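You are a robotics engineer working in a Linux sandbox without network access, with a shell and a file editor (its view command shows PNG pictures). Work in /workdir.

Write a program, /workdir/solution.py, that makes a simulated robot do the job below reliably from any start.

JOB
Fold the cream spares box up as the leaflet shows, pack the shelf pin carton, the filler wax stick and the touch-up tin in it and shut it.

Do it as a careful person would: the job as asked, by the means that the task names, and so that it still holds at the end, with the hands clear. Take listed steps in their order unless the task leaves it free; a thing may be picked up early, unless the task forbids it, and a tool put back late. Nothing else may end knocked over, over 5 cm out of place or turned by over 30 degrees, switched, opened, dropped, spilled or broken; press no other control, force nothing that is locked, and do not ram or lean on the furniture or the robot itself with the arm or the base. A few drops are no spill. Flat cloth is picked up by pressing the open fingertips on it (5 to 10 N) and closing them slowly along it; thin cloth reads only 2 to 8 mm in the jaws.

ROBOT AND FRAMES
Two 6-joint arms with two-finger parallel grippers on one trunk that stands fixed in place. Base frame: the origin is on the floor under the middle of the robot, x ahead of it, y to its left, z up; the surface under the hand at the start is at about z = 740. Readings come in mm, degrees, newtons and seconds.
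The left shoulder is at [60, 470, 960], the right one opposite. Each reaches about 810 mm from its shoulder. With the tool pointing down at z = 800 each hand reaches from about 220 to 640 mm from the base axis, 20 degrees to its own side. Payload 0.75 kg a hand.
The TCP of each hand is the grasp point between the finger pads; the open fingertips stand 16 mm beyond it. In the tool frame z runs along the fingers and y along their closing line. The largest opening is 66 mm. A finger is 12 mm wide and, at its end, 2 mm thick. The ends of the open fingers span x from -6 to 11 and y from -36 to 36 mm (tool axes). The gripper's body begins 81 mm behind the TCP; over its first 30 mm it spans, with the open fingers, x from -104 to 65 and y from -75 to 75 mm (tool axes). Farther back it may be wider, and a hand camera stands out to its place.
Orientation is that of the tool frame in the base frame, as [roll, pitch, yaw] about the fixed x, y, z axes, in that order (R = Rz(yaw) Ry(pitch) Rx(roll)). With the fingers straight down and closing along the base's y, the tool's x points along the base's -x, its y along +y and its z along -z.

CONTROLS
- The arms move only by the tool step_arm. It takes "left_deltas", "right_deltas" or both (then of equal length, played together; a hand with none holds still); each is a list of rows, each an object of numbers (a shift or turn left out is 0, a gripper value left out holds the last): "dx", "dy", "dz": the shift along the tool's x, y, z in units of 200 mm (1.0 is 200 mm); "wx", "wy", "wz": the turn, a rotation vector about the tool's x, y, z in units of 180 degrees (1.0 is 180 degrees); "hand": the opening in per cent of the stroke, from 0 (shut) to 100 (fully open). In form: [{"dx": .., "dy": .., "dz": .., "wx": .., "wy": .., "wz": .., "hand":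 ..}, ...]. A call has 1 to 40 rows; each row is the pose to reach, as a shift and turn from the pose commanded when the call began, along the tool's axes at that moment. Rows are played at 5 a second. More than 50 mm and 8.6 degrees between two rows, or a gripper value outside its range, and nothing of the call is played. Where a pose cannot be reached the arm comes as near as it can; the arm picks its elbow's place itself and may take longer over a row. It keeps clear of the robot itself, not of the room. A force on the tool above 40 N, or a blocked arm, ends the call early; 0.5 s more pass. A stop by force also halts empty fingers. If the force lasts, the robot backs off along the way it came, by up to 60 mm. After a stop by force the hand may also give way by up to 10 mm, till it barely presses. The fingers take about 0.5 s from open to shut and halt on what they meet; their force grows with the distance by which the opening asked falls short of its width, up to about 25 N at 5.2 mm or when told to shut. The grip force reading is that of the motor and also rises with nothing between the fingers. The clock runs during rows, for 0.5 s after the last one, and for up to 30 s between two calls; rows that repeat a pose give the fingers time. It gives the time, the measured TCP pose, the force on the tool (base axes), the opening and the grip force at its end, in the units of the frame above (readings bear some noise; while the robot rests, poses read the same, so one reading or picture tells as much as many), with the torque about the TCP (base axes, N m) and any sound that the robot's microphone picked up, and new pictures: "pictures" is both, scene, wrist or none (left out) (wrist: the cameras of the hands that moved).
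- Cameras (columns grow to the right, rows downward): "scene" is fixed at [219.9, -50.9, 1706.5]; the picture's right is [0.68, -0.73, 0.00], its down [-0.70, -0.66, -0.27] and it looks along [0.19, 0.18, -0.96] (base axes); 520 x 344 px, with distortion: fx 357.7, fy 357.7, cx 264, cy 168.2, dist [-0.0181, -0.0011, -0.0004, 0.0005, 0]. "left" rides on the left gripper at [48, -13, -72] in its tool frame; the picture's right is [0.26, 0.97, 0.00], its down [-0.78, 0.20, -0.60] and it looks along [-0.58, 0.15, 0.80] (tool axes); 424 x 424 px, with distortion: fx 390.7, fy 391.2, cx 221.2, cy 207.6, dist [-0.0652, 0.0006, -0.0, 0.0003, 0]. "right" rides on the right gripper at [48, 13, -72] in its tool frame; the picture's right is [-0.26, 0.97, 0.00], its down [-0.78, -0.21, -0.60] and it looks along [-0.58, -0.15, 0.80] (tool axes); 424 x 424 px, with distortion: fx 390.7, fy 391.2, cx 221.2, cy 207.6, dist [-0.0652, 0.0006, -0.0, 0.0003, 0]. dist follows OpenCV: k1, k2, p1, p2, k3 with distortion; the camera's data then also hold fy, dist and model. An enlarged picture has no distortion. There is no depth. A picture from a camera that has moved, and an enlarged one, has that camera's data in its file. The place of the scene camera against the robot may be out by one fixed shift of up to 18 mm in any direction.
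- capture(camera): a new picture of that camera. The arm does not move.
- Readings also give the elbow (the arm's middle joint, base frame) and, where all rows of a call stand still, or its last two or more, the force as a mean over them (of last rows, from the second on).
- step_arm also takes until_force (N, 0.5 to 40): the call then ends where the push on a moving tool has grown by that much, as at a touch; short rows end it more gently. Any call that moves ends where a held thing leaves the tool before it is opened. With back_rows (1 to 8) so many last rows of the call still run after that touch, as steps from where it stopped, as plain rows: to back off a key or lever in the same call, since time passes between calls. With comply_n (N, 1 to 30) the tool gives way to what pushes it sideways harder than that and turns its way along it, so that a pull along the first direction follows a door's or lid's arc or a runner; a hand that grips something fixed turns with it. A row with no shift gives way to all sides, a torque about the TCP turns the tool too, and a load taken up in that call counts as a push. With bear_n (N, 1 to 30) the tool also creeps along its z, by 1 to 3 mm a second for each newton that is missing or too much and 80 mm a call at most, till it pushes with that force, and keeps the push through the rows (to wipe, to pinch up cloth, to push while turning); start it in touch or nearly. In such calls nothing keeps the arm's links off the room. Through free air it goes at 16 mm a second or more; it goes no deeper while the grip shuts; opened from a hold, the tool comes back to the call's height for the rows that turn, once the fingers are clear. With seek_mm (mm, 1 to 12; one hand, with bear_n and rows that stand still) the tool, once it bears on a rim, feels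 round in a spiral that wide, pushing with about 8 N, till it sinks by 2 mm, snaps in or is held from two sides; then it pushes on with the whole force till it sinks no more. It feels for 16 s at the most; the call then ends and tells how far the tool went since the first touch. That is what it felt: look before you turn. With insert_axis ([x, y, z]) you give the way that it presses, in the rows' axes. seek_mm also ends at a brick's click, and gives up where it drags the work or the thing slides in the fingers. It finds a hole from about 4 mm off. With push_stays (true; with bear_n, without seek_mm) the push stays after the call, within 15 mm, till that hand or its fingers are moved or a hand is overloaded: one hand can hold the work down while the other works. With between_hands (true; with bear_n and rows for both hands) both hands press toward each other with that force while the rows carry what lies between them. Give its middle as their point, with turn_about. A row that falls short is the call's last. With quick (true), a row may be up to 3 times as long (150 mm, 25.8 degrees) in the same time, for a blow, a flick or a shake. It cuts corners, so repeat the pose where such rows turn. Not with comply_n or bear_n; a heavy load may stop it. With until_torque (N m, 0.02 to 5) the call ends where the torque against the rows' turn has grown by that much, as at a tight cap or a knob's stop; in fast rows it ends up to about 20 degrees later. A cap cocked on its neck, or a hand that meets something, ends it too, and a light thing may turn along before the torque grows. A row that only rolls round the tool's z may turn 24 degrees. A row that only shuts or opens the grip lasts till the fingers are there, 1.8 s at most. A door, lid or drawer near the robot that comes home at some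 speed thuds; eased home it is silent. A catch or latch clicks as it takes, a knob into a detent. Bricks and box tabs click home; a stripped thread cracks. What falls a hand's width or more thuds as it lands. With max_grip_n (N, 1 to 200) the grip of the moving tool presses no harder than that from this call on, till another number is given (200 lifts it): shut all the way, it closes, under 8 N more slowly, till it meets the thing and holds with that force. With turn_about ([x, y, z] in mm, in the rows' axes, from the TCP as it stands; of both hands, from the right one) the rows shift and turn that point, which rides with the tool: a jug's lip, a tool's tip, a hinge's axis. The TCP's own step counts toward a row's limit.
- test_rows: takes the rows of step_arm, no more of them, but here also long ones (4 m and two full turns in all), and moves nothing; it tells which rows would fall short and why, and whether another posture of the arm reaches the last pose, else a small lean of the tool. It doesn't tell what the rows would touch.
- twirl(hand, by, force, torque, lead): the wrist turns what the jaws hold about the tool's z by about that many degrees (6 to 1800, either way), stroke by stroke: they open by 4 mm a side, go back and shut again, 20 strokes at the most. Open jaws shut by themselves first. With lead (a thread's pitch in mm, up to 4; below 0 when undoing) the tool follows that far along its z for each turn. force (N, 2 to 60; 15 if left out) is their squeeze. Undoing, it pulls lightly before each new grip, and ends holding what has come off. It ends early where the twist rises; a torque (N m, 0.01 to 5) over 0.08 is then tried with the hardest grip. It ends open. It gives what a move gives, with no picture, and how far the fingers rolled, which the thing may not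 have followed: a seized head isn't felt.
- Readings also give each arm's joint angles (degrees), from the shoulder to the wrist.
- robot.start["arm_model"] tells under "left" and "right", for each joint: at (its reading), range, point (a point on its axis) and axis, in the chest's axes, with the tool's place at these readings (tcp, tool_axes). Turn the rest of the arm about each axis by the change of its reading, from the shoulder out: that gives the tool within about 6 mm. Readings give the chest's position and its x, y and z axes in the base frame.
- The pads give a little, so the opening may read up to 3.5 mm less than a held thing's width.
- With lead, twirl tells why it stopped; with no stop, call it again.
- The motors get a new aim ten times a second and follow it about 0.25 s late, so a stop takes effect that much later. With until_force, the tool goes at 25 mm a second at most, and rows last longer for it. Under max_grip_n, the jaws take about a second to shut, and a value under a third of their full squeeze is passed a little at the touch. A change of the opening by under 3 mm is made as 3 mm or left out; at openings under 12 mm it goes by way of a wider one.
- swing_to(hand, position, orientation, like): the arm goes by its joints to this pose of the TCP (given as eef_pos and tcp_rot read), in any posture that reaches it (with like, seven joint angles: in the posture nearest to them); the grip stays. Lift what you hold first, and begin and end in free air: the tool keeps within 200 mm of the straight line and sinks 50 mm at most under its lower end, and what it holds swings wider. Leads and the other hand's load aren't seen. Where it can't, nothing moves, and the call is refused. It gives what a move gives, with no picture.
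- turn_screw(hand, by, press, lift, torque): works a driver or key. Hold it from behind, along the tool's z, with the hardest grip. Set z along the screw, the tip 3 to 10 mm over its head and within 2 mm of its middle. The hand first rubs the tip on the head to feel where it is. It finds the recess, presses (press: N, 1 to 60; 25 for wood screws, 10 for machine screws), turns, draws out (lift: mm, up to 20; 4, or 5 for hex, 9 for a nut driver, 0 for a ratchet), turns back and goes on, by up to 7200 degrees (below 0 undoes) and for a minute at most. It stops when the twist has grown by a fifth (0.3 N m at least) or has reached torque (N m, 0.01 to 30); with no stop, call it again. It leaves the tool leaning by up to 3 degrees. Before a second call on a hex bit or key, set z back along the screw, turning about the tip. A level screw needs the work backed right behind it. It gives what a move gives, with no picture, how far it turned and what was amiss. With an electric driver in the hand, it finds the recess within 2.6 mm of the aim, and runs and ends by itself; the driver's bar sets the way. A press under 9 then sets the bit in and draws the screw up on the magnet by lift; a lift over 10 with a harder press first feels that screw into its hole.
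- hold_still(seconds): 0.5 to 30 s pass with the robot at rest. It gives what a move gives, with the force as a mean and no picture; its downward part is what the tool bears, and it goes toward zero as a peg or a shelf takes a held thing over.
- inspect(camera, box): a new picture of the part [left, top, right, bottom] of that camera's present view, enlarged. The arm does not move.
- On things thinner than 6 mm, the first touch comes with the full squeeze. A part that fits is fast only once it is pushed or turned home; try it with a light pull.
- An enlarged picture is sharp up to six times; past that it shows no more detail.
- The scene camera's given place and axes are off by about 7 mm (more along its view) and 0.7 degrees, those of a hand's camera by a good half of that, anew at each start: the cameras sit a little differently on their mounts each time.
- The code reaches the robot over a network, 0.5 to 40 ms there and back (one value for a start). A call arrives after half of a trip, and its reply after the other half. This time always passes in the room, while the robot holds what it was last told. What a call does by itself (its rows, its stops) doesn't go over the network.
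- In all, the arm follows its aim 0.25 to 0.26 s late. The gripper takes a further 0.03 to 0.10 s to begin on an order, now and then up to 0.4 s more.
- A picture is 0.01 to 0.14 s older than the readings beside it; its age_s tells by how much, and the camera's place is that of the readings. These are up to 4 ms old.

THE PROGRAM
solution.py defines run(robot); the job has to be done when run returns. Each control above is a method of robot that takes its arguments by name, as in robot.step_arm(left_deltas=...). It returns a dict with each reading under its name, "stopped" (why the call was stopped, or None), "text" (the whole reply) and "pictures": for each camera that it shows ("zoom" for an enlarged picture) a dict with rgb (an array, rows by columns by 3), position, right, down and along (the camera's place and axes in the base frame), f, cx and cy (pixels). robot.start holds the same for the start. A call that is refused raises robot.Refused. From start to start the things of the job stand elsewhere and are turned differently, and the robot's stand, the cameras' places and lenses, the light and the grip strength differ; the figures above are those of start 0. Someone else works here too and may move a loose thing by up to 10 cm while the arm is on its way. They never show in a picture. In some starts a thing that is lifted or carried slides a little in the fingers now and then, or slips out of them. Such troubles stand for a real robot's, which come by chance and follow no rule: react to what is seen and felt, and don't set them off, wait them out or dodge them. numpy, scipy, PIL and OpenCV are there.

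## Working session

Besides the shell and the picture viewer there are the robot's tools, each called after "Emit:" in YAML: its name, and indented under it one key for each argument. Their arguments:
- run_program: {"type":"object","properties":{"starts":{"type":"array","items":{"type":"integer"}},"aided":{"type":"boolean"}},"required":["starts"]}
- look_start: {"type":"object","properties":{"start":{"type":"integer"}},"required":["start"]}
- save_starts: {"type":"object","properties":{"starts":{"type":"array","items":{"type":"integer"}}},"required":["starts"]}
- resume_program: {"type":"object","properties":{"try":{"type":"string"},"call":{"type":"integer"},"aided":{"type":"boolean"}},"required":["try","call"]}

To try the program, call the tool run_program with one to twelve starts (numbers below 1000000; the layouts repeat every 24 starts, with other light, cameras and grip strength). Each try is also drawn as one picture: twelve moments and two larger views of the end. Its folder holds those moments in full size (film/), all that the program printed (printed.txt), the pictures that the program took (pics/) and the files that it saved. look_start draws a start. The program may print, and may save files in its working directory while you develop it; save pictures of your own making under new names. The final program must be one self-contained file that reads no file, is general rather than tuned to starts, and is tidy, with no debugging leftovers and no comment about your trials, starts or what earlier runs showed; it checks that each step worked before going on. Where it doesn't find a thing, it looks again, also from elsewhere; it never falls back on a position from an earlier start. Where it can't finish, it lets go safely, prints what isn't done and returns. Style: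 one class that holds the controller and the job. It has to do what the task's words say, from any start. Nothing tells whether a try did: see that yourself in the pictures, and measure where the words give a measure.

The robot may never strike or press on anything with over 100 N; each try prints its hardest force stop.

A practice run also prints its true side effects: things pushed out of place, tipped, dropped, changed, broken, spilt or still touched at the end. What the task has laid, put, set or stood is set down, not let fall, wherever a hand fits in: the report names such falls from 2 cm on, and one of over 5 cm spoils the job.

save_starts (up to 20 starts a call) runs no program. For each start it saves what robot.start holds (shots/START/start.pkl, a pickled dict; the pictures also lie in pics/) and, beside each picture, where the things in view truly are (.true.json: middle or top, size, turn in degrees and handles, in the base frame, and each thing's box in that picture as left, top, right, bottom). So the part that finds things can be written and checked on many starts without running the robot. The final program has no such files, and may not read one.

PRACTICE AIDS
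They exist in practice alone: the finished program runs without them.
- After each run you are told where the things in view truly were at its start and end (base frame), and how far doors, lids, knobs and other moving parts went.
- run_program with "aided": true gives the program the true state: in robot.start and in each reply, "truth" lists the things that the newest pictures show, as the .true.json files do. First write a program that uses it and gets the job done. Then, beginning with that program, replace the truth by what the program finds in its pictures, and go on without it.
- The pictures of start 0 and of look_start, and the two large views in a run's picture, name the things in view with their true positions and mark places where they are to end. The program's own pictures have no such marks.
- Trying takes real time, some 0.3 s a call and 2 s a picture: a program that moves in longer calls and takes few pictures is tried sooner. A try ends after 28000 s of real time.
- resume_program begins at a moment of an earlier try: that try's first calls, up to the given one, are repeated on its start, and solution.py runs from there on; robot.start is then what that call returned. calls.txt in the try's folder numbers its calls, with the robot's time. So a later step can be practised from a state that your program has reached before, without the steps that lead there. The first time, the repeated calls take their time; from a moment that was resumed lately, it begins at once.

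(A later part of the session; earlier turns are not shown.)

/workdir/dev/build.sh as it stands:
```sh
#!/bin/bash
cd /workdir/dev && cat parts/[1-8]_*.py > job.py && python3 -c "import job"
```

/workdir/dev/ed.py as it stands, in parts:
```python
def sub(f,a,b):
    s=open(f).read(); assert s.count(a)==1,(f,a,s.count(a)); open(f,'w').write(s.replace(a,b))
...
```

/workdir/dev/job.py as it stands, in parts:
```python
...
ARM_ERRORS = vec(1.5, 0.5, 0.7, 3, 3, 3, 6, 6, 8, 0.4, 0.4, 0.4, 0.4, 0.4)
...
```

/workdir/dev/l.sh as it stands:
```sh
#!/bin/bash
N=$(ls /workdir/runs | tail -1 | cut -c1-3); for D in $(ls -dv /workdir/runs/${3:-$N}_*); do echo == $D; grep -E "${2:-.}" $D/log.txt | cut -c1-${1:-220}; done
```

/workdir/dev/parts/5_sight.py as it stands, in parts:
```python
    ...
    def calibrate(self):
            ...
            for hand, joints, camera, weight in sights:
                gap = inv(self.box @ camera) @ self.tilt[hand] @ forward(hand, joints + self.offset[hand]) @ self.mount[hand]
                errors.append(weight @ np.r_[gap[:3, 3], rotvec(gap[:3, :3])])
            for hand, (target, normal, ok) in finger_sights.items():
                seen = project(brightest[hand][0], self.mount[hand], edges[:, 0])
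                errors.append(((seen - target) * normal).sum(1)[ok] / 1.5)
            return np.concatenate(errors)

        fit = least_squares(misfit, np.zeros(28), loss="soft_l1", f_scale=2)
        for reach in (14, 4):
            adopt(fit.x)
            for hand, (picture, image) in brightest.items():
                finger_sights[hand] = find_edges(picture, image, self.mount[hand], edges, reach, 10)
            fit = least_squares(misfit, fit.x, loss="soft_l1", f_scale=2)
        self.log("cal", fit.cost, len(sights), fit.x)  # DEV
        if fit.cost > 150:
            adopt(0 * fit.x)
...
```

Emit:
run_program:
  starts: [0,1,2,8,12,13,19,22]
  aided: true

```text
start 0: the program ran to its end; ended at 58 s after 55 calls; force stops 0; side effects: none; picture: runs/053_start0/film.png
truly, at the start (base frame, mm): cream spares box middle [347.0, 104.0, 741.0], turned -108.0 degrees; shelf pin carton middle [427.0, 427.0, 749.0], turned -161.0 degrees; cream spares box inside top [351.0, 103.0, 743.0], turned -108.0 degrees; filler wax stick middle [529.0, 356.0, 748.0], turned -90.0 degrees; touch-up tin middle [528.0, -197.0, 750.0], turned 102.0 degrees; cream spares box right outer wall middle [309.0, -14.0, 741.0], turned to -0.0 degrees (shut 90.0, open 0.0); cream spares box right wall top middle [299.0, -47.0, 741.0], turned to 0.0 degrees (shut 90.0, open 0.0); cream spares box right front ear middle [233.0, 21.0, 741.0], turned to -0.0 degrees (shut 90.0, open 0.0); cream spares box right inner wall middle [289.0, -78.0, 741.0], turned to 0.0 degrees (shut 90.0, open 0.0); cream spares box right back ear middle [392.0, -30.0, 741.0], turned to 0.0 degrees (shut 90.0, open 0.0); cream spares box front wall middle [267.0, 129.0, 741.0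], turned to 0.0 degrees (shut 90.0, open 0.0); cream spares box back wall middle [428.0, 78.0, 741.0], turned to -0.0 degrees (shut 90.0, open 0.0); cream spares box left front ear middle [302.0, 237.0, 741.0], turned to -0.0 degrees (shut 90.0, open 0.0); cream spares box left inner wall middle [405.0, 286.0, 741.0], turned to 0.0 degrees (shut 90.0, open 0.0); cream spares box left wall top middle [395.0, 254.0, 741.0], turned to 0.0 degrees (shut 90.0, open 0.0); cream spares box right lid wing middle [475.0, -46.0, 741.0], turned to 0.0 degrees (shut 90.0, open 0.0)
truly, at the end (base frame, mm): cream spares box middle [347.0, 104.0, 741.0], turned -108.0 degrees; shelf pin carton middle [427.0, 427.0, 749.0], turned -161.0 degrees; cream spares box inside top [351.0, 103.0, 743.0], turned -108.0 degrees; filler wax stick middle [529.0, 356.0, 748.0], turned -90.0 degrees; touch-up tin middle [528.0, -197.0, 750.0], turned 102.0 degrees; cream spares box left inner wall middle [405.0, 286.0, 741.0], turned to 0.0 degrees (shut 90.0, open 0.0); cream spares box left wall top middle [395.0, 254.0, 741.0], turned to 0.0 degrees (shut 90.0, open 0.0); cream spares box left front ear middle [302.0, 237.0, 741.0], turned to -0.0 degrees (shut 90.0, open 0.0); cream spares box left outer wall middle [384.0, 222.0, 741.0], turned to -0.0 degrees (shut 90.0, open 0.0); cream spares box left back ear middle [461.0, 187.0, 741.0], turned to 0.0 degrees (shut 90.0, open 0.0); cream spares box front wall middle [267.0, 129.0, 741.0], turned to 0.0 degrees (shut 90.0, open 0.0); cream spares box left lid wing middle [538.0, 153.0, 741.0], turned to 0.0 degrees (shut 90.0, open 0.0)
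truly, parts that move: cream spares box right outer wall turns from 90 (shut) to 0 (open) degrees: -0 at the start, -0 to -0 on the way, -0 at the end; cream spares box right wall top turns from 90 (shut) to 0 (open) degrees: 0 at the start, 0 to 0 on the way, 0 at the end; cream spares box right front ear turns from 90 (shut) to 0 (open) degrees: -0 at the start, -0 to -0 on the way, -0 at the end; cream spares box right inner wall turns from 90 (shut) to 0 (open) degrees: 0 at the start, 0 to 0 on the way, 0 at the end; cream spares box right back ear turns from 90 (shut) to 0 (open) degrees: 0 at the start, 0 to 0 on the way, 0 at the end; cream spares box front wall turns from 90 (shut) to 0 (open) degrees: 0 at the start, 0 to 0 on the way, 0 at the end; cream spares box back wall turns from 90 (shut) to 0 (open) degrees: -0 at the start, -0 to -0 on the way, -0 at the end; cream spares box left front ear turns from 90 (shut) to 0 (open) degrees: -0 at the start, -0 to -0 on the way, -0 at the end

start 1: the program ran to its end; ended at 57 s after 55 calls; force stops 0; side effects: none; picture: runs/053_start1/film.png
truly, at the start (base frame, mm): cream spares box middle [375.0, 33.0, 741.0], turned -123.0 degrees; shelf pin carton middle [594.0, 129.0, 749.0], turned 63.0 degrees; cream spares box inside top [379.0, 31.0, 743.0], turned -123.0 degrees; filler wax stick middle [305.0, 233.0, 748.0], turned 97.0 degrees; touch-up tin middle [497.0, -361.0, 750.0], turned 95.0 degrees; cream spares box right outer wall middle [307.0, -71.0, 741.0], turned to -0.0 degrees (shut 90.0, open 0.0); cream spares box right wall top middle [289.0, -99.0, 741.0], turned to 0.0 degrees (shut 90.0, open 0.0); cream spares box right inner wall middle [271.0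, -127.0, 741.0], turned to 0.0 degrees (shut 90.0, open 0.0); cream spares box right back ear middle [383.0, -108.0, 741.0], turned to 0.0 degrees (shut 90.0, open 0.0); cream spares box left front ear middle [368.0, 174.0, 741.0], turned to -0.0 degrees (shut 90.0, open 0.0); cream spares box front wall middle [305.0, 79.0, 741.0], turned to 0.0 degrees (shut 90.0, open 0.0); cream spares box back wall middle [446.0, -13.0, 741.0], turned to -0.0 degrees (shut 90.0, open 0.0); cream spares box left outer wall middle [443.0, 137.0, 741.0], turned to -0.0 degrees (shut 90.0, open 0.0); cream spares box left wall top middle [462.0, 165.0, 741.0], turned to 0.0 degrees (shut 90.0, open 0.0); cream spares box right lid wing middle [459.0, -146.0, 741.0], turned to 0.0 degrees (shut 90.0, open 0.0); cream spares box left inner wall middle [480.0, 193.0, 741.0], turned to 0.0 degrees (shut 90.0, open 0.0)
truly, at the end (base frame, mm): cream spares box middle [375.0, 33.0, 741.0], turned -123.0 degrees; shelf pin carton middle [594.0, 129.0, 749.0], turned 63.0 degrees; cream spares box inside top [379.0, 31.0, 743.0], turned -123.0 degrees; filler wax stick middle [305.0, 233.0, 748.0], turned 97.0 degrees; touch-up tin middle [497.0, -361.0, 750.0], turned 95.0 degrees; cream spares box left front ear middle [368.0, 174.0, 741.0], turned to -0.0 degrees (shut 90.0, open 0.0); cream spares box left inner wall middle [480.0, 193.0, 741.0], turned to 0.0 degrees (shut 90.0, open 0.0); cream spares box left wall top middle [462.0, 165.0, 741.0], turned to 0.0 degrees (shut 90.0, open 0.0); cream spares box right lid wing middle [459.0, -146.0, 741.0], turned to 0.0 degrees (shut 90.0, open 0.0); cream spares box right inner wall middle [271.0, -127.0, 741.0], turned to 0.0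 degrees (shut 90.0, open 0.0); cream spares box left outer wall middle [443.0, 137.0, 741.0], turned to -0.0 degrees (shut 90.0, open 0.0); cream spares box right back ear middle [383.0, -108.0, 741.0], turned to 0.0 degrees (shut 90.0, open 0.0); cream spares box right wall top middle [289.0, -99.0, 741.0], turned to 0.0 degrees (shut 90.0, open 0.0)
truly, parts that move: cream spares box right outer wall turns from 90 (shut) to 0 (open) degrees: -0 at the start, -0 to -0 on the way, -0 at the end; cream spares box right wall top turns from 90 (shut) to 0 (open) degrees: 0 at the start, 0 to 0 on the way, 0 at the end; cream spares box right inner wall turns from 90 (shut) to 0 (open) degrees: 0 at the start, 0 to 0 on the way, 0 at the end; cream spares box right back ear turns from 90 (shut) to 0 (open) degrees: 0 at the start, 0 to 0 on the way, 0 at the end; cream spares box left front ear turns from 90 (shut) to 0 (open) degrees: -0 at the start, -0 to -0 on the way, -0 at the end; cream spares box front wall turns from 90 (shut) to 0 (open) degrees: 0 at the start, 0 to 0 on the way, 0 at the end; cream spares box back wall turns from 90 (shut) to 0 (open) degrees: -0 at the start, -0 to -0 on the way, -0 at the end; cream spares box left outer wall turns from 90 (shut) to 0 (open) degrees: -0 at the start, -0 to -0 on the way, -0 at the end

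start 2: the program ran to its end; ended at 54 s after 52 calls; force stops 0; side effects: none; picture: runs/053_start2/film.png
truly, at the start (base frame, mm): cream spares box middle [359.0, -124.0, 741.0], turned -93.0 degrees; shelf pin carton middle [513.0, 173.0, 749.0], turned -159.0 degrees; cream spares box inside top [363.0, -124.0, 743.0], turned -93.0 degrees; filler wax stick middle [388.0, 208.0, 748.0], turned 42.0 degrees; touch-up tin middle [410.0, -448.0, 750.0], turned -55.0 degrees; cream spares box left inner wall middle [369.0, 67.0, 741.0], turned to 0.0 degrees (shut 90.0, open 0.0); cream spares box left wall top middle [367.0, 33.0, 741.0], turned to 0.0 degrees (shut 90.0, open 0.0); cream spares box left outer wall middle [365.0, 0.0, 741.0], turned to -0.0 degrees (shut 90.0, open 0.0); cream spares box left front ear middle [282.0, -6.0, 741.0], turned to -0.0 degrees (shut 90.0, open 0.0); cream spares box left back ear middle [448.0, -15.0, 741.0], turned to 0.0 degrees (shut 90.0, open 0.0); cream spares box right outer wall middle [352.0, -248.0, 741.0], turned to -0.0 degrees (shut 90.0, open 0.0); cream spares box right wall top middle [351.0, -282.0, 741.0], turned to 0.0 degrees (shut 90.0, open 0.0); cream spares box right back ear middle [436.0, -242.0, 741.0], turned to 0.0 degrees (shut 90.0, open 0.0); cream spares box right front ear middle [270.0, -234.0, 741.0], turned to -0.0 degrees (shut 90.0, open 0.0); cream spares box right inner wall middle [349.0, -315.0, 741.0], turned to 0.0 degrees (shut 90.0, open 0.0); cream spares box back wall middle [443.0, -129.0, 741.0], turned to -0.0 degrees (shut 90.0, open 0.0)
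truly, at the end (base frame, mm): cream spares box middle [359.0, -124.0, 741.0], turned -93.0 degrees; shelf pin carton middle [513.0, 173.0, 749.0], turned -159.0 degrees; cream spares box inside top [363.0, -124.0, 743.0], turned -93.0 degrees; filler wax stick middle [388.0, 208.0, 748.0], turned 42.0 degrees; touch-up tin middle [410.0, -448.0, 750.0], turned -55.0 degrees; cream spares box right inner wall middle [349.0, -315.0, 741.0], turned to 0.0 degrees (shut 90.0, open 0.0); cream spares box right wall top middle [351.0, -282.0, 741.0], turned to 0.0 degrees (shut 90.0, open 0.0); cream spares box right outer wall middle [352.0, -248.0, 741.0], turned to -0.0 degrees (shut 90.0, open 0.0); cream spares box right front ear middle [270.0, -234.0, 741.0], turned to -0.0 degrees (shut 90.0, open 0.0); cream spares box right back ear middle [436.0, -242.0, 741.0], turned to 0.0 degrees (shut 90.0, open 0.0); cream spares box right lid wing middle [521.0, -237.0, 741.0], turned to 0.0 degrees (shut 90.0, open 0.0); cream spares box front wall middle [275.0, -120.0, 741.0], turned to 0.0 degrees (shut 90.0, open 0.0); cream spares box back wall middle [443.0, -129.0, 741.0], turned to -0.0 degrees (shut 90.0, open 0.0)
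truly, parts that move: cream spares box left inner wall turns from 90 (shut) to 0 (open) degrees: 0 at the start, 0 to 0 on the way, 0 at the end; cream spares box left wall top turns from 90 (shut) to 0 (open) degrees: 0 at the start, 0 to 0 on the way, 0 at the end; cream spares box left outer wall turns from 90 (shut) to 0 (open) degrees: -0 at the start, -0 to -0 on the way, -0 at the end; cream spares box left front ear turns from 90 (shut) to 0 (open) degrees: -0 at the start, -0 to -0 on the way, -0 at the end; cream spares box left back ear turns from 90 (shut) to 0 (open) degrees: 0 at the start, 0 to 0 on the way, 0 at the end; cream spares box right outer wall turns from 90 (shut) to 0 (open) degrees: -0 at the start, -0 to -0 on the way, -0 at the end; cream spares box right wall top turns from 90 (shut) to 0 (open) degrees: 0 at the start, 0 to 0 on the way, 0 at the end; cream spares box right back ear turns from 90 (shut) to 0 (open) degrees: 0 at the start, 0 to 0 on the way, 0 at the end

start 8: the program ran to its end; ended at 59 s after 55 calls; force stops 0; side effects: none; picture: runs/053_start8/film.png
truly, at the start (base frame, mm): cream spares box middle [316.0, 17.0, 741.0], turned -114.0 degrees; shelf pin carton middle [359.0, 287.0, 749.0], turned -52.0 degrees; cream spares box inside top [320.0, 15.0, 743.0], turned -114.0 degrees; filler wax stick middle [231.0, 305.0, 748.0], turned -169.0 degrees; touch-up tin middle [399.0, -236.0, 750.0], turned -118.0 degrees; cream spares box right back ear middle [345.0, -121.0, 741.0], turned to 0.0 degrees (shut 90.0, open 0.0); cream spares box right outer wall middle [265.0, -96.0, 741.0], turned to -0.0 degrees (shut 90.0, open 0.0); cream spares box right wall top middle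 [251.0, -127.0, 741.0], turned to 0.0 degrees (shut 90.0, open 0.0); cream spares box right lid wing middle [426.0, -147.0, 741.0], turned to 0.0 degrees (shut 90.0, open 0.0); cream spares box back wall middle [394.0, -18.0, 741.0], turned to -0.0 degrees (shut 90.0, open 0.0); cream spares box right inner wall middle [238.0, -157.0, 741.0], turned to 0.0 degrees (shut 90.0, open 0.0); cream spares box lid middle [469.0, -52.0, 741.0], turned to -0.0 degrees (shut 90.0, open 0.0); cream spares box right front ear middle [194.0, -52.0, 741.0], turned to -0.0 degrees (shut 90.0, open 0.0); cream spares box front wall middle [240.0, 52.0, 741.0], turned to 0.0 degrees (shut 90.0, open 0.0); cream spares box left inner wall middle [395.0, 191.0, 741.0], turned to 0.0 degrees (shut 90.0, open 0.0); cream spares box left wall top middle [381.0, 161.0, 741.0], turned to 0.0 degrees (shut 90.0, open 0.0)
truly, at the end (base frame, mm): cream spares box middle [316.0, 17.0, 741.0], turned -114.0 degrees; shelf pin carton middle [359.0, 287.0, 749.0], turned -52.0 degrees; cream spares box inside top [320.0, 15.0, 743.0], turned -114.0 degrees; filler wax stick middle [231.0, 305.0, 748.0], turned -169.0 degrees; touch-up tin middle [399.0, -236.0, 750.0], turned -118.0 degrees; cream spares box left inner wall middle [395.0, 191.0, 741.0], turned to 0.0 degrees (shut 90.0, open 0.0); cream spares box left wall top middle [381.0, 161.0, 741.0], turned to 0.0 degrees (shut 90.0, open 0.0); cream spares box left front ear middle [288.0, 155.0, 741.0], turned to -0.0 degrees (shut 90.0, open 0.0); cream spares box right inner wall middle [238.0, -157.0, 741.0], turned to 0.0 degrees (shut 90.0, open 0.0); cream spares box right lid wing middle [426.0, -147.0, 741.0], turned to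 0.0 degrees (shut 90.0, open 0.0); cream spares box left outer wall middle [368.0, 130.0, 741.0], turned to -0.0 degrees (shut 90.0, open 0.0); cream spares box right back ear middle [345.0, -121.0, 741.0], turned to 0.0 degrees (shut 90.0, open 0.0); cream spares box right wall top middle [251.0, -127.0, 741.0], turned to 0.0 degrees (shut 90.0, open 0.0); cream spares box right outer wall middle [265.0, -96.0, 741.0], turned to -0.0 degrees (shut 90.0, open 0.0)
truly, parts that move: cream spares box right back ear turns from 90 (shut) to 0 (open) degrees: 0 at the start, 0 to 0 on the way, 0 at the end; cream spares box right outer wall turns from 90 (shut) to 0 (open) degrees: -0 at the start, -0 to -0 on the way, -0 at the end; cream spares box right wall top turns from 90 (shut) to 0 (open) degrees: 0 at the start, 0 to 0 on the way, 0 at the end; cream spares box right lid wing turns from 90 (shut) to 0 (open) degrees: 0 at the start, 0 to 0 on the way, 0 at the end; cream spares box back wall turns from 90 (shut) to 0 (open) degrees: -0 at the start, -0 to -0 on the way, -0 at the end; cream spares box right inner wall turns from 90 (shut) to 0 (open) degrees: 0 at the start, 0 to 0 on the way, 0 at the end; cream spares box lid turns from 90 (shut) to 0 (open) degrees: -0 at the start, -0 to -0 on the way, -0 at the end; cream spares box right front ear turns from 90 (shut) to 0 (open) degrees: -0 at the start, -0 to -0 on the way, -0 at the end

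start 12: the program ran to its end; ended at 59 s after 55 calls; force stops 0; side effects: none; picture: runs/053_start12/film.png
truly, at the start (base frame, mm): cream spares box middle [302.0, 36.0, 741.0], turned -113.0 degrees; shelf pin carton middle [554.0, 196.0, 749.0], turned 137.0 degrees; cream spares box inside top [306.0, 35.0, 743.0], turned -113.0 degrees; filler wax stick middle [236.0, 247.0, 748.0], turned -5.0 degrees; touch-up tin middle [301.0, -234.0, 750.0], turned 160.0 degrees; cream spares box left inner wall middle [378.0, 212.0, 741.0], turned to 0.0 degrees (shut 90.0, open 0.0); cream spares box left wall top middle [365.0, 181.0, 741.0], turned to 0.0 degrees (shut 90.0, open 0.0); cream spares box left outer wall middle [351.0, 150.0, 741.0], turned to -0.0 degrees (shut 90.0, open 0.0); cream spares box left front ear middle [271.0, 173.0, 741.0], turned to -0.0 degrees (shut 90.0, open 0.0); cream spares box right back ear middle [334.0, -101.0, 741.0], turned to 0.0 degrees (shut 90.0, open 0.0); cream spares box right lid wing middle [415.0, -126.0, 741.0], turned to 0.0 degrees (shut 90.0, open 0.0); cream spares box left back ear middle [423.0, 108.0, 741.0], turned to 0.0 degrees (shut 90.0, open 0.0); cream spares box right outer wall middle [253.0, -78.0, 741.0], turned to -0.0 degrees (shut 90.0, open 0.0); cream spares box right wall top middle [240.0, -109.0, 741.0], turned to 0.0 degrees (shut 90.0, open 0.0); cream spares box right inner wall middle [227.0, -139.0, 741.0], turned to 0.0 degrees (shut 90.0, open 0.0); cream spares box back wall middle [380.0, 3.0, 741.0], turned to -0.0 degrees (shut 90.0, open 0.0)
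truly, at the end (base frame, mm): cream spares box middle [302.0, 36.0, 741.0], turned -113.0 degrees; shelf pin carton middle [554.0, 196.0, 749.0], turned 137.0 degrees; cream spares box inside top [306.0, 35.0, 743.0], turned -113.0 degrees; filler wax stick middle [236.0, 247.0, 748.0], turned -5.0 degrees; touch-up tin middle [301.0, -234.0, 750.0], turned 160.0 degrees; cream spares box left inner wall middle [378.0, 212.0, 741.0], turned to 0.0 degrees (shut 90.0, open 0.0); cream spares box left wall top middle [365.0, 181.0, 741.0], turned to 0.0 degrees (shut 90.0, open 0.0); cream spares box left front ear middle [271.0, 173.0, 741.0], turned to -0.0 degrees (shut 90.0, open 0.0); cream spares box left outer wall middle [351.0, 150.0, 741.0], turned to -0.0 degrees (shut 90.0, open 0.0); cream spares box right inner wall middle [227.0, -139.0, 741.0], turned to 0.0 degrees (shut 90.0, open 0.0); cream spares box right lid wing middle [415.0, -126.0, 741.0], turned to 0.0 degrees (shut 90.0, open 0.0); cream spares box right back ear middle [334.0, -101.0, 741.0], turned to 0.0 degrees (shut 90.0, open 0.0); cream spares box right wall top middle [240.0, -109.0, 741.0], turned to 0.0 degrees (shut 90.0, open 0.0); cream spares box left back ear middle [423.0, 108.0, 741.0], turned to 0.0 degrees (shut 90.0, open 0.0)
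truly, parts that move: cream spares box left inner wall turns from 90 (shut) to 0 (open) degrees: 0 at the start, 0 to 0 on the way, 0 at the end; cream spares box left wall top turns from 90 (shut) to 0 (open) degrees: 0 at the start, 0 to 0 on the way, 0 at the end; cream spares box left outer wall turns from 90 (shut) to 0 (open) degrees: -0 at the start, -0 to -0 on the way, -0 at the end; cream spares box left front ear turns from 90 (shut) to 0 (open) degrees: -0 at the start, -0 to -0 on the way, -0 at the end; cream spares box right back ear turns from 90 (shut) to 0 (open) degrees: 0 at the start, 0 to 0 on the way, 0 at the end; cream spares box right lid wing turns from 90 (shut) to 0 (open) degrees: 0 at the start, 0 to 0 on the way, 0 at the end; cream spares box left back ear turns from 90 (shut) to 0 (open) degrees: 0 at the start, 0 to 0 on the way, 0 at the end; cream spares box right outer wall turns from 90 (shut) to 0 (open) degrees: -0 at the start, -0 to -0 on the way, -0 at the end

start 13: the program ran to its end; ended at 58 s after 55 calls; force stops 0; side effects: none; picture: runs/053_start13/film.png
truly, at the start (base frame, mm): cream spares box middle [249.0, -5.0, 741.0], turned -103.0 degrees; shelf pin carton middle [398.0, 201.0, 749.0], turned -136.0 degrees; cream spares box inside top [253.0, -6.0, 743.0], turned -103.0 degrees; filler wax stick middle [388.0, 337.0, 748.0], turned 40.0 degrees; touch-up tin middle [356.0, -356.0, 750.0], turned -173.0 degrees; cream spares box right lid wing middle [389.0, -144.0, 741.0], turned to 0.0 degrees (shut 90.0, open 0.0); cream spares box right back ear middle [305.0, -134.0, 741.0], turned to 0.0 degrees (shut 90.0, open 0.0); cream spares box lid middle [412.0, -42.0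, 741.0], turned to -0.0 degrees (shut 90.0, open 0.0); cream spares box tuck flap middle [489.0, -60.0, 741.0], turned to -0.0 degrees (shut 90.0, open 0.0); cream spares box back wall middle [331.0, -24.0, 741.0], turned to -0.0 degrees (shut 90.0, open 0.0); cream spares box right outer wall middle [221.0, -126.0, 741.0], turned to -0.0 degrees (shut 90.0, open 0.0); cream spares box right wall top middle [214.0, -159.0, 741.0], turned to 0.0 degrees (shut 90.0, open 0.0); cream spares box right inner wall middle [207.0, -192.0, 741.0], turned to 0.0 degrees (shut 90.0, open 0.0); cream spares box left lid wing middle [436.0, 59.0, 741.0], turned to 0.0 degrees (shut 90.0, open 0.0); cream spares box left inner wall middle [291.0, 181.0, 741.0], turned to 0.0 degrees (shut 90.0, open 0.0); leaflet middle [695.0, -151.0, 873.0], turned -89.0 degrees
truly, at the end (base frame, mm): cream spares box middle [249.0, -5.0, 741.0], turned -103.0 degrees; shelf pin carton middle [398.0, 201.0, 749.0], turned -136.0 degrees; cream spares box inside top [253.0, -6.0, 743.0], turned -103.0 degrees; filler wax stick middle [388.0, 337.0, 748.0], turned 40.0 degrees; touch-up tin middle [356.0, -356.0, 750.0], turned -173.0 degrees; cream spares box left inner wall middle [291.0, 181.0, 741.0], turned to 0.0 degrees (shut 90.0, open 0.0); cream spares box right inner wall middle [207.0, -192.0, 741.0], turned to 0.0 degrees (shut 90.0, open 0.0); cream spares box right lid wing middle [389.0, -144.0, 741.0], turned to 0.0 degrees (shut 90.0, open 0.0); cream spares box left wall top middle [284.0, 149.0, 741.0], turned to 0.0 degrees (shut 90.0, open 0.0); cream spares box right wall top middle [214.0, -159.0, 741.0], turned to 0.0 degrees (shut 90.0, open 0.0); cream spares box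 right back ear middle [305.0, -134.0, 741.0], turned to 0.0 degrees (shut 90.0, open 0.0); cream spares box right outer wall middle [221.0, -126.0, 741.0], turned to -0.0 degrees (shut 90.0, open 0.0); cream spares box left outer wall middle [276.0, 116.0, 741.0], turned to -0.0 degrees (shut 90.0, open 0.0); cream spares box left front ear middle [193.0, 124.0, 741.0], turned to -0.0 degrees (shut 90.0, open 0.0)
truly, parts that move: cream spares box right lid wing turns from 90 (shut) to 0 (open) degrees: 0 at the start, 0 to 0 on the way, 0 at the end; cream spares box right back ear turns from 90 (shut) to 0 (open) degrees: 0 at the start, 0 to 0 on the way, 0 at the end; cream spares box lid turns from 90 (shut) to 0 (open) degrees: -0 at the start, -0 to -0 on the way, -0 at the end; cream spares box tuck flap turns from 90 (shut) to 0 (open) degrees: -0 at the start, -0 to -0 on the way, -0 at the end; cream spares box back wall turns from 90 (shut) to 0 (open) degrees: -0 at the start, -0 to -0 on the way, -0 at the end; cream spares box right outer wall turns from 90 (shut) to 0 (open) degrees: -0 at the start, -0 to -0 on the way, -0 at the end; cream spares box right wall top turns from 90 (shut) to 0 (open) degrees: 0 at the start, 0 to 0 on the way, 0 at the end; cream spares box right inner wall turns from 90 (shut) to 0 (open) degrees: 0 at the start, 0 to 0 on the way, 0 at the end

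start 19: the program ran to its end; ended at 53 s after 52 calls; force stops 0; side effects: none; picture: runs/053_start19/film.png
truly, at the start (base frame, mm): cream spares box middle [351.0, -137.0, 741.0], turned -94.0 degrees; shelf pin carton middle [322.0, 257.0, 749.0], turned 22.0 degrees; cream spares box inside top [355.0, -137.0, 743.0], turned -94.0 degrees; filler wax stick middle [484.0, 173.0, 748.0], turned 98.0 degrees; touch-up tin middle [396.0, -415.0, 750.0], turned 165.0 degrees; cream spares box left inner wall middle [365.0, 53.0, 741.0], turned to 0.0 degrees (shut 90.0, open 0.0); cream spares box left wall top middle [363.0, 20.0, 741.0], turned to 0.0 degrees (shut 90.0, open 0.0); cream spares box left outer wall middle [360.0, -13.0, 741.0], turned to -0.0 degrees (shut 90.0, open 0.0); cream spares box left front ear middle [277.0, -18.0, 741.0], turned to -0.0 degrees (shut 90.0, open 0.0); cream spares box left back ear middle [442.0, -30.0, 741.0], turned to 0.0 degrees (shut 90.0, open 0.0); cream spares box right outer wall middle [342.0, -261.0, 741.0], turned to -0.0 degrees (shut 90.0, open 0.0); cream spares box right wall top middle [339.0, -295.0, 741.0], turned to 0.0 degrees (shut 90.0, open 0.0); cream spares box right back ear middle [425.0, -257.0, 741.0], turned to 0.0 degrees (shut 90.0, open 0.0); cream spares box right inner wall middle [336.0, -328.0, 741.0], turned to 0.0 degrees (shut 90.0, open 0.0); cream spares box right front ear middle [259.0, -244.0, 741.0], turned to -0.0 degrees (shut 90.0, open 0.0); cream spares box right lid wing middle [510.0, -254.0, 741.0], turned to 0.0 degrees (shut 90.0, open 0.0)
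truly, at the end (base frame, mm): cream spares box middle [351.0, -137.0, 741.0], turned -94.0 degrees; shelf pin carton middle [322.0, 257.0, 749.0], turned 22.0 degrees; cream spares box inside top [355.0, -137.0, 743.0], turned -94.0 degrees; filler wax stick middle [484.0, 173.0, 748.0], turned 98.0 degrees; touch-up tin middle [396.0, -415.0, 750.0], turned 165.0 degrees; cream spares box right inner wall middle [336.0, -328.0, 741.0], turned to 0.0 degrees (shut 90.0, open 0.0); cream spares box right wall top middle [339.0, -295.0, 741.0], turned to 0.0 degrees (shut 90.0, open 0.0); cream spares box right outer wall middle [342.0, -261.0, 741.0], turned to -0.0 degrees (shut 90.0, open 0.0); cream spares box right back ear middle [425.0, -257.0, 741.0], turned to 0.0 degrees (shut 90.0, open 0.0); cream spares box right front ear middle [259.0, -244.0, 741.0], turned to -0.0 degrees (shut 90.0, open 0.0); cream spares box right lid wing middle [510.0, -254.0, 741.0], turned to 0.0 degrees (shut 90.0, open 0.0); cream spares box back wall middle [435.0, -144.0, 741.0], turned to -0.0 degrees (shut 90.0, open 0.0); cream spares box front wall middle [267.0, -131.0, 741.0], turned to 0.0 degrees (shut 90.0, open 0.0); cream spares box lid middle [518.0, -150.0, 741.0], turned to -0.0 degrees (shut 90.0, open 0.0)
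truly, parts that move: cream spares box left inner wall turns from 90 (shut) to 0 (open) degrees: 0 at the start, 0 to 0 on the way, 0 at the end; cream spares box left wall top turns from 90 (shut) to 0 (open) degrees: 0 at the start, 0 to 0 on the way, 0 at the end; cream spares box left outer wall turns from 90 (shut) to 0 (open) degrees: -0 at the start, -0 to -0 on the way, -0 at the end; cream spares box left front ear turns from 90 (shut) to 0 (open) degrees: -0 at the start, -0 to -0 on the way, -0 at the end; cream spares box left back ear turns from 90 (shut) to 0 (open) degrees: 0 at the start, 0 to 0 on the way, 0 at the end; cream spares box right outer wall turns from 90 (shut) to 0 (open) degrees: -0 at the start, -0 to -0 on the way, -0 at the end; cream spares box right wall top turns from 90 (shut) to 0 (open) degrees: 0 at the start, 0 to 0 on the way, 0 at the end; cream spares box right back ear turns from 90 (shut) to 0 (open) degrees: 0 at the start, 0 to 0 on the way, 0 at the end

start 22: the program ran to its end; ended at 56 s after 55 calls; force stops 0; side effects: none; picture: runs/053_start22/film.png
truly, at the start (base frame, mm): cream spares box middle [301.0, -66.0, 741.0], turned -113.0 degrees; shelf pin carton middle [512.0, 86.0, 749.0], turned 69.0 degrees; cream spares box inside top [305.0, -68.0, 743.0], turned -113.0 degrees; filler wax stick middle [438.0, 330.0, 748.0], turned -161.0 degrees; touch-up tin middle [255.0, -349.0, 750.0], turned -15.0 degrees; cream spares box left inner wall middle [375.0, 110.0, 741.0], turned to 0.0 degrees (shut 90.0, open 0.0); cream spares box left wall top middle [362.0, 79.0, 741.0], turned to 0.0 degrees (shut 90.0, open 0.0); cream spares box left outer wall middle [349.0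, 48.0, 741.0], turned to -0.0 degrees (shut 90.0, open 0.0); cream spares box left front ear middle [269.0, 71.0, 741.0], turned to -0.0 degrees (shut 90.0, open 0.0); cream spares box right back ear middle [334.0, -203.0, 741.0], turned to 0.0 degrees (shut 90.0, open 0.0); cream spares box right lid wing middle [416.0, -228.0, 741.0], turned to 0.0 degrees (shut 90.0, open 0.0); cream spares box back wall middle [379.0, -99.0, 741.0], turned to -0.0 degrees (shut 90.0, open 0.0); cream spares box lid middle [456.0, -131.0, 741.0], turned to -0.0 degrees (shut 90.0, open 0.0); cream spares box right outer wall middle [253.0, -181.0, 741.0], turned to -0.0 degrees (shut 90.0, open 0.0); cream spares box left back ear middle [422.0, 6.0, 741.0], turned to 0.0 degrees (shut 90.0, open 0.0); cream spares box right wall top middle [240.0, -212.0, 741.0], turned to 0.0 degrees (shut 90.0, open 0.0)
truly, at the end (base frame, mm): cream spares box middle [301.0, -66.0, 741.0], turned -113.0 degrees; shelf pin carton middle [512.0, 86.0, 749.0], turned 69.0 degrees; cream spares box inside top [305.0, -68.0, 743.0], turned -113.0 degrees; filler wax stick middle [438.0, 330.0, 748.0], turned -161.0 degrees; touch-up tin middle [255.0, -349.0, 750.0], turned -15.0 degrees; cream spares box right inner wall middle [227.0, -243.0, 741.0], turned to 0.0 degrees (shut 90.0, open 0.0); cream spares box right lid wing middle [416.0, -228.0, 741.0], turned to 0.0 degrees (shut 90.0, open 0.0); cream spares box right back ear middle [334.0, -203.0, 741.0], turned to 0.0 degrees (shut 90.0, open 0.0); cream spares box right wall top middle [240.0, -212.0, 741.0], turned to 0.0 degrees (shut 90.0, open 0.0); cream spares box right outer wall middle [253.0, -181.0, 741.0], turned to -0.0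 degrees (shut 90.0, open 0.0); cream spares box lid middle [456.0, -131.0, 741.0], turned to -0.0 degrees (shut 90.0, open 0.0); cream spares box left inner wall middle [375.0, 110.0, 741.0], turned to 0.0 degrees (shut 90.0, open 0.0); cream spares box right front ear middle [181.0, -139.0, 741.0], turned to -0.0 degrees (shut 90.0, open 0.0); cream spares box tuck flap middle [529.0, -162.0, 741.0], turned to -0.0 degrees (shut 90.0, open 0.0); cream spares box back wall middle [379.0, -99.0, 741.0], turned to -0.0 degrees (shut 90.0, open 0.0)
truly, parts that move: cream spares box left inner wall turns from 90 (shut) to 0 (open) degrees: 0 at the start, 0 to 0 on the way, 0 at the end; cream spares box left wall top turns from 90 (shut) to 0 (open) degrees: 0 at the start, 0 to 0 on the way, 0 at the end; cream spares box left outer wall turns from 90 (shut) to 0 (open) degrees: -0 at the start, -0 to -0 on the way, -0 at the end; cream spares box left front ear turns from 90 (shut) to 0 (open) degrees: -0 at the start, -0 to -0 on the way, -0 at the end; cream spares box right back ear turns from 90 (shut) to 0 (open) degrees: 0 at the start, 0 to 0 on the way, 0 at the end; cream spares box right lid wing turns from 90 (shut) to 0 (open) degrees: 0 at the start, 0 to 0 on the way, 0 at the end; cream spares box back wall turns from 90 (shut) to 0 (open) degrees: -0 at the start, -0 to -0 on the way, -0 at the end; cream spares box lid turns from 90 (shut) to 0 (open) degrees: -0 at the start, -0 to -0 on the way, -0 at the end
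```

```bash
cd /workdir/dev && ./l.sh 260 . | head -70
```

```text
== /workdir/runs/053_start0
[0 0s] DO find the blank 1
[55 58s] ! FAIL ValueError('Expected `rot_vec` to have shape (3,) or (N, 3), got (1,)') ['survey:68', 'survey:936', 'calibrate:909', 'inner:696', 'least_squares:926', '__init__:605', '_update_fun:698', '__call__:415', '__call__:263', 'misfit:899', 'adopt:896',
[55 58s] ! CRASH Traceback (most recent call last):
  File "/workdir/dev/job.py", line 60, in nudge
    return t @ pose(step[:3], Rotation.from_rotvec(step[3:], degrees=True).as_matrix())
                              ~~~~~~~~~~~~~~~~~~~~^^^^^^^^^^^^^^^^^^^^^^^^
  File "scipy/spatial/transform/_rotation.pyx", line 1280, in scipy.spatial.transform._rotation.Rotation.from_rotvec
ValueError: Expected `rot_vec` to have shape (3,) or (N, 3), got (1,)
[55 58s] END step 0 real time 66.0 cpu 2.1
== /workdir/runs/053_start1
[0 0s] DO find the blank 1
[55 57s] ! FAIL ValueError('Expected `rot_vec` to have shape (3,) or (N, 3), got (1,)') ['survey:68', 'survey:936', 'calibrate:909', 'inner:696', 'least_squares:926', '__init__:605', '_update_fun:698', '__call__:415', '__call__:263', 'misfit:899', 'adopt:896',
[55 57s] ! CRASH Traceback (most recent call last):
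  File "/workdir/dev/job.py", line 60, in nudge
    return t @ pose(step[:3], Rotation.from_rotvec(step[3:], degrees=True).as_matrix())
                              ~~~~~~~~~~~~~~~~~~~~^^^^^^^^^^^^^^^^^^^^^^^^
  File "scipy/spatial/transform/_rotation.pyx", line 1280, in scipy.spatial.transform._rotation.Rotation.from_rotvec
ValueError: Expected `rot_vec` to have shape (3,) or (N, 3), got (1,)
[55 57s] END step 0 real time 64.85 cpu 2.08
== /workdir/runs/053_start2
[0 0s] DO find the blank 1
[52 54s] ! FAIL ValueError('Expected `rot_vec` to have shape (3,) or (N, 3), got (1,)') ['survey:68', 'survey:936', 'calibrate:909', 'inner:696', 'least_squares:926', '__init__:605', '_update_fun:698', '__call__:415', '__call__:263', 'misfit:899', 'adopt:896',
[52 54s] ! CRASH Traceback (most recent call last):
  File "/workdir/dev/job.py", line 60, in nudge
    return t @ pose(step[:3], Rotation.from_rotvec(step[3:], degrees=True).as_matrix())
                              ~~~~~~~~~~~~~~~~~~~~^^^^^^^^^^^^^^^^^^^^^^^^
  File "scipy/spatial/transform/_rotation.pyx", line 1280, in scipy.spatial.transform._rotation.Rotation.from_rotvec
ValueError: Expected `rot_vec` to have shape (3,) or (N, 3), got (1,)
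[52 54s] END step 0 real time 56.98 cpu 2.06
== /workdir/runs/053_start8
[0 0s] DO find the blank 1
[55 59s] ! FAIL ValueError('Expected `rot_vec` to have shape (3,) or (N, 3), got (1,)') ['survey:68', 'survey:936', 'calibrate:909', 'inner:696', 'least_squares:926', '__init__:605', '_update_fun:698', '__call__:415', '__call__:263', 'misfit:899', 'adopt:896',
[55 59s] ! CRASH Traceback (most recent call last):
  File "/workdir/dev/job.py", line 60, in nudge
    return t @ pose(step[:3], Rotation.from_rotvec(step[3:], degrees=True).as_matrix())
                              ~~~~~~~~~~~~~~~~~~~~^^^^^^^^^^^^^^^^^^^^^^^^
  File "scipy/spatial/transform/_rotation.pyx", line 1280, in scipy.spatial.transform._rotation.Rotation.from_rotvec
ValueError: Expected `rot_vec` to have shape (3,) or (N, 3), got (1,)
[55 59s] END step 0 real time 62.14 cpu 2.12
== /workdir/runs/053_start12
[0 0s] DO find the blank 1
[55 59s] ! FAIL ValueError('Expected `rot_vec` to have shape (3,) or (N, 3), got (1,)') ['survey:68', 'survey:936', 'calibrate:909', 'inner:696', 'least_squares:926', '__init__:605', '_update_fun:698', '__call__:415', '__call__:263', 'misfit:899', 'adopt:896',
[55 59s] ! CRASH Traceback (most recent call last):
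  File "/workdir/dev/job.py", line 60, in nudge
    return t @ pose(step[:3], Rotation.from_rotvec(step[3:], degrees=True).as_matrix())
                              ~~~~~~~~~~~~~~~~~~~~^^^^^^^^^^^^^^^^^^^^^^^^
  File "scipy/spatial/transform/_rotation.pyx", line 1280, in scipy.spatial.transform._rotation.Rotation.from_rotvec
ValueError: Expected `rot_vec` to have shape (3,) or (N, 3), got (1,)
[55 59s] END step 0 real time 61.96 cpu 2.13
== /workdir/runs/053_start13
[0 0s] DO find the blank 1
[55 58s] ! FAIL ValueError('Expected `rot_vec` to have shape (3,) or (N, 3), got (1,)') ['survey:68', 'survey:936', 'calibrate:909', 'inner:696', 'least_squares:926', '__init__:605', '_update_fun:698', '__call__:415', '__call__:263', 'misfit:899', 'adopt:896',
[55 58s] ! CRASH Traceback (most recent call last):
  File "/workdir/dev/job.py", line 60, in nudge
    return t @ pose(step[:3], Rotation.from_rotvec(step[3:], degrees=True).as_matrix())
                              ~~~~~~~~~~~~~~~~~~~~^^^^^^^^^^^^^^^^^^^^^^^^
  File "scipy/spatial/transform/_rotation.pyx", line 1280, in scipy.spatial.transform._rotation.Rotation.from_rotvec
ValueError: Expected `rot_vec` to have shape (3,) or (N, 3), got (1,)
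[55 58s] END step 0 real time 60.08 cpu 2.07
== /workdir/runs/053_start19
[0 0s] DO find the blank 1
[52 53s] ! FAIL ValueError('Expected `rot_vec` to have shape (3,) or (N, 3), got (1,)') ['survey:68', 'survey:936', 'calibrate:909', 'inner:696', 'least_squares:926', '__init__:605', '_update_fun:698', '__call__:415', '__call__:263', 'misfit:899', 'adopt:896',
[52 53s] ! CRASH Traceback (most recent call last):
  File "/workdir/dev/job.py", line 60, in nudge
    return t @ pose(step[:3], Rotation.from_rotvec(step[3:], degrees=True).as_matrix())
                              ~~~~~~~~~~~~~~~~~~~~^^^^^^^^^^^^^^^^^^^^^^^^
  File "scipy/spatial/transform/_rotation.pyx", line 1280, in scipy.spatial.transform._rotation.Rotation.from_rotvec
ValueError: Expected `rot_vec` to have shape (3,) or (N, 3), got (1,)
[52 53s] END step 0 real time 60.25 cpu 2.03
```

```bash
cd /workdir/dev && python3 - <<'E'
from ed import *
sub('parts/5_sight.py','np.zeros(28)','np.zeros(4 + 2 * len(ARM_ERRORS))')
E
./build.sh; cat ed.py data.py v1.py t_cal.py | head -120
```

```text
def sub(f,a,b):
    s=open(f).read(); assert s.count(a)==1,(f,a,s.count(a)); open(f,'w').write(s.replace(a,b))
def cut(f,a,b,new):
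    s=open(f).read(); i=s.index(a); j=s.index(b,i) if b else len(s); open(f,'w').write(s[:i]+new+s[j:])
import sys,glob,pickle
sys.path.insert(0,'/workdir/dev')
from job import *
from harness import SHORT
def recs(run,start): return pickle.load(open(f'/workdir/runs/{run}_start{start}/rec.pkl','rb'))
def groups(run,start,kind='locate'):
    G={}
    for r in recs(run,start):
        if r['tag'] and r['tag'][0]==kind: G.setdefault(r['tag'],[]).append(r)
    return list(G.values())
def cam_of(r):
    if r['cam']=='scene': return r['scene_fix']@camera_pose(r['pic'])
    h=r['cam']; R=r['read']; t=pose(R[h+'_eef_pos'],Rotation.from_euler('xyz',R[h+'_tcp_rot'],degrees=True).as_matrix())
    return forward(h,solve(h,t,np.delete(R[h+'_joint angles'],2))+r['offset'][h])@r['mount'][h]
def tbox(r): return r['gauge']@r['raw_box']
def draw(r,cam,box,angles,col=(0,255,0),im=None,k=1):
    if im is None: im=cv2.resize(r['pic']['rgb'],None,fx=k,fy=k,interpolation=cv2.INTER_CUBIC)
    for n in PANELS:
        o=PANELS[n][2]; o=np.vstack([np.linspace(a,b,5)[:-1] for a,b in zip(o,np.roll(o,-1,0))])
        px=(project(r['pic'],cam,apply(box@panel_pose(n,angles),o))+.5)*k-.5
        cv2.polylines(im,[(np.clip(px,-3000,3000)*8).astype(np.int32)],True,col,1,cv2.LINE_AA,3)
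    return im
def sheet(ims,cols,h=300,name='a'):
    ims=[cv2.resize(i,None,fx=h/max(i.shape[:2]),fy=h/max(i.shape[:2]),interpolation=cv2.INTER_AREA) for i in ims]
    W=np.zeros((h*((len(ims)+cols-1)//cols),h*cols,3),np.uint8)
    for k,i in enumerate(ims): W[k//cols*h:k//cols*h+i.shape[0],k%cols*h:k%cols*h+i.shape[1]]=i if i.ndim==3 else i[...,None]
    cv2.imwrite(f'/workdir/tmp/{name}.png',W[...,::-1])
def label(im,t):
    im=im.copy(); cv2.putText(im,t,(5,int(28*max(im.shape)/500)),0,.8*max(im.shape)/500,(0,255,255),2); return im
from data import *
def ramp(values, low, high):
    return np.clip((values - low) / (high - low), 0, 1)

def lens(picture):
    return np.array([[picture["f"], 0, picture["cx"]], [0, picture.get("fy", picture["f"]), picture["cy"]], [0, 0, 1.0]])

def balanced(picture, tint):
    """The picture without distortion and with the card's colour turned grey."""
    rgb = cv2.undistort(picture["rgb"], lens(picture), np.array(picture.get("dist", np.zeros(5)), float))
    return cv2.GaussianBlur(rgb.astype(np.float32), (0, 0), 1.0) / tint.astype(np.float32)

def wood(image):
    r, g, _ = cv2.split(image)
    return ramp((r - g) / np.clip(g, 35, 110), 0.06, 0.12)

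def card(image):
    _, g, b = cv2.split(image)
    return (1 - wood(image)) * ramp(g, 50, 75) * np.maximum(ramp(b / (g + 1), 1.08, 1.04), ramp(g, 244, 250))

def tint_of(r):
    px=project(r['pic'],cam_of(r),apply(tbox(r),lattice((-80,-50,3),(80,200,3),10)))
    c=np.stack([sample(r['pic']['rgb'][...,i].astype(float),px) for i in range(3)],1)
    c=c[c[:,1]>0.7*c[:,1].max()]
    return np.median(c/c[:,1:2],0)
def prep(run,st):
    R=recs(run,st); z=[r for r in R if r['where']=='survey'][0]; g=[r for r in R if r['gauge'] is not None][0]
    rough=inv(g['box'])@g['scene_fix']@camera_pose(z['pic'])
    cam,info,cnt,share=refine_camera(z['pic'],rough,BLANK_EDGES,np.zeros(z['pic']['rgb'].shape[:2],bool),(12,8,5,3,3))
    fix=g['box']@cam@inv(camera_pose(z['pic']))
    for r in R: r['scene_fix']=fix; r['gauge']=g['gauge']
    G={}
    for r in R:
        if r['tag']: G.setdefault(r['tag'],[]).append(r)
    L=[g for t,g in G.items() if t[0]=='locate']
    tint={r['cam']:tint_of(r) for r in L[0]}
    return G,L,tint,(cnt,share,(fix@camera_pose(z['pic'])-camera_pose(z['pic']))[:3,3],rotvec(fix[:3,:3]))
if __name__=='__main__':
    np.set_printoptions(precision=2,suppress=True,linewidth=200)
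    ims=[]
    for st in (0,1,2,5,9,14,19,20):
        G,L,tint,q=prep('052',st); print(st,q)
        for i in {5:(13,19,36),20:(15,-3),9:(22,-9),14:(3,)}.get(st,()):
            for r in L[i]:
                im=balanced(r['pic'],tint[r['cam']]); ims.append(label(cv2.cvtColor((127+127*(card(im)-wood(im))).astype(np.uint8),cv2.COLOR_GRAY2RGB),f"{st}:{i}"))
    sheet(ims,6,300)
from data import *
import job
np.set_printoptions(precision=1,suppress=True,linewidth=200)
class R:
    class Refused(Exception): pass
class Rep(BoxPacker):
    def __init__(s,run,st):
        s.R=recs(run,st); r=R(); r.start=pickle.load(open(f'/workdir/shots/{st}/start.pkl','rb')) if st<24 else pickle.load(open(f'/workdir/shots/0/start.pkl','rb')); super().__init__(r)
        s.C=[r for r in s.R if 'calibrate' in r['where']]; s.box=s.C[0]['box']; s.mount=dict(s.C[0]['mount']); s.g=[r for r in s.R if r['gauge'] is not None]
    def photograph_blank(s,h):
        o=[]
        for r in s.C:
            if r['cam']==h: s.readings=r['read']; o.append((s.joints(h),r['pic']))
        return o
_ls=job.least_squares; last={}
def ls(f,x,**k): last['fit']=_ls(f,x,**k); last['c']={n:c.cell_contents for n,c in zip(f.__code__.co_freevars,f.__closure__)}; return last['fit']
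job.least_squares=ls
if __name__=='__main__':
  ims=[]
  for st in eval(sys.argv[2]):
    s=Rep(sys.argv[1],st)
    try: s.calibrate()
    except Failed as e: print(e)
    f=last['fit']; c=last['c']; n=len(c['sights']); N=len(f.x); e=f.fun
    print(st,'cost',round(f.cost),'prior',(e[:N]**2).sum().round(),'views',norm(e[N:N+6*n].reshape(-1,6),axis=1),'fingers',len(e)-N-6*n,(e[N+6*n:]**2).sum().round(),'z',f.x[27].round(2))
    for h in SIDE:
        p,im=c['brightest'][h]; im=cv2.cvtColor(im.astype(np.uint8),cv2.COLOR_GRAY2RGB); t,nn,ok=c['finger_sights'][h]
        for a,b,o in zip(project(p,s.mount[h],c['edges'][:,0]),t,ok):
            cv2.circle(im,a.round().astype(int),1,(0,255,0),-1)
            if o: cv2.circle(im,b.round().astype(int),1,(255,0,0),-1)
        ims.append(im)
  sheet(ims[:4],4,424)
```

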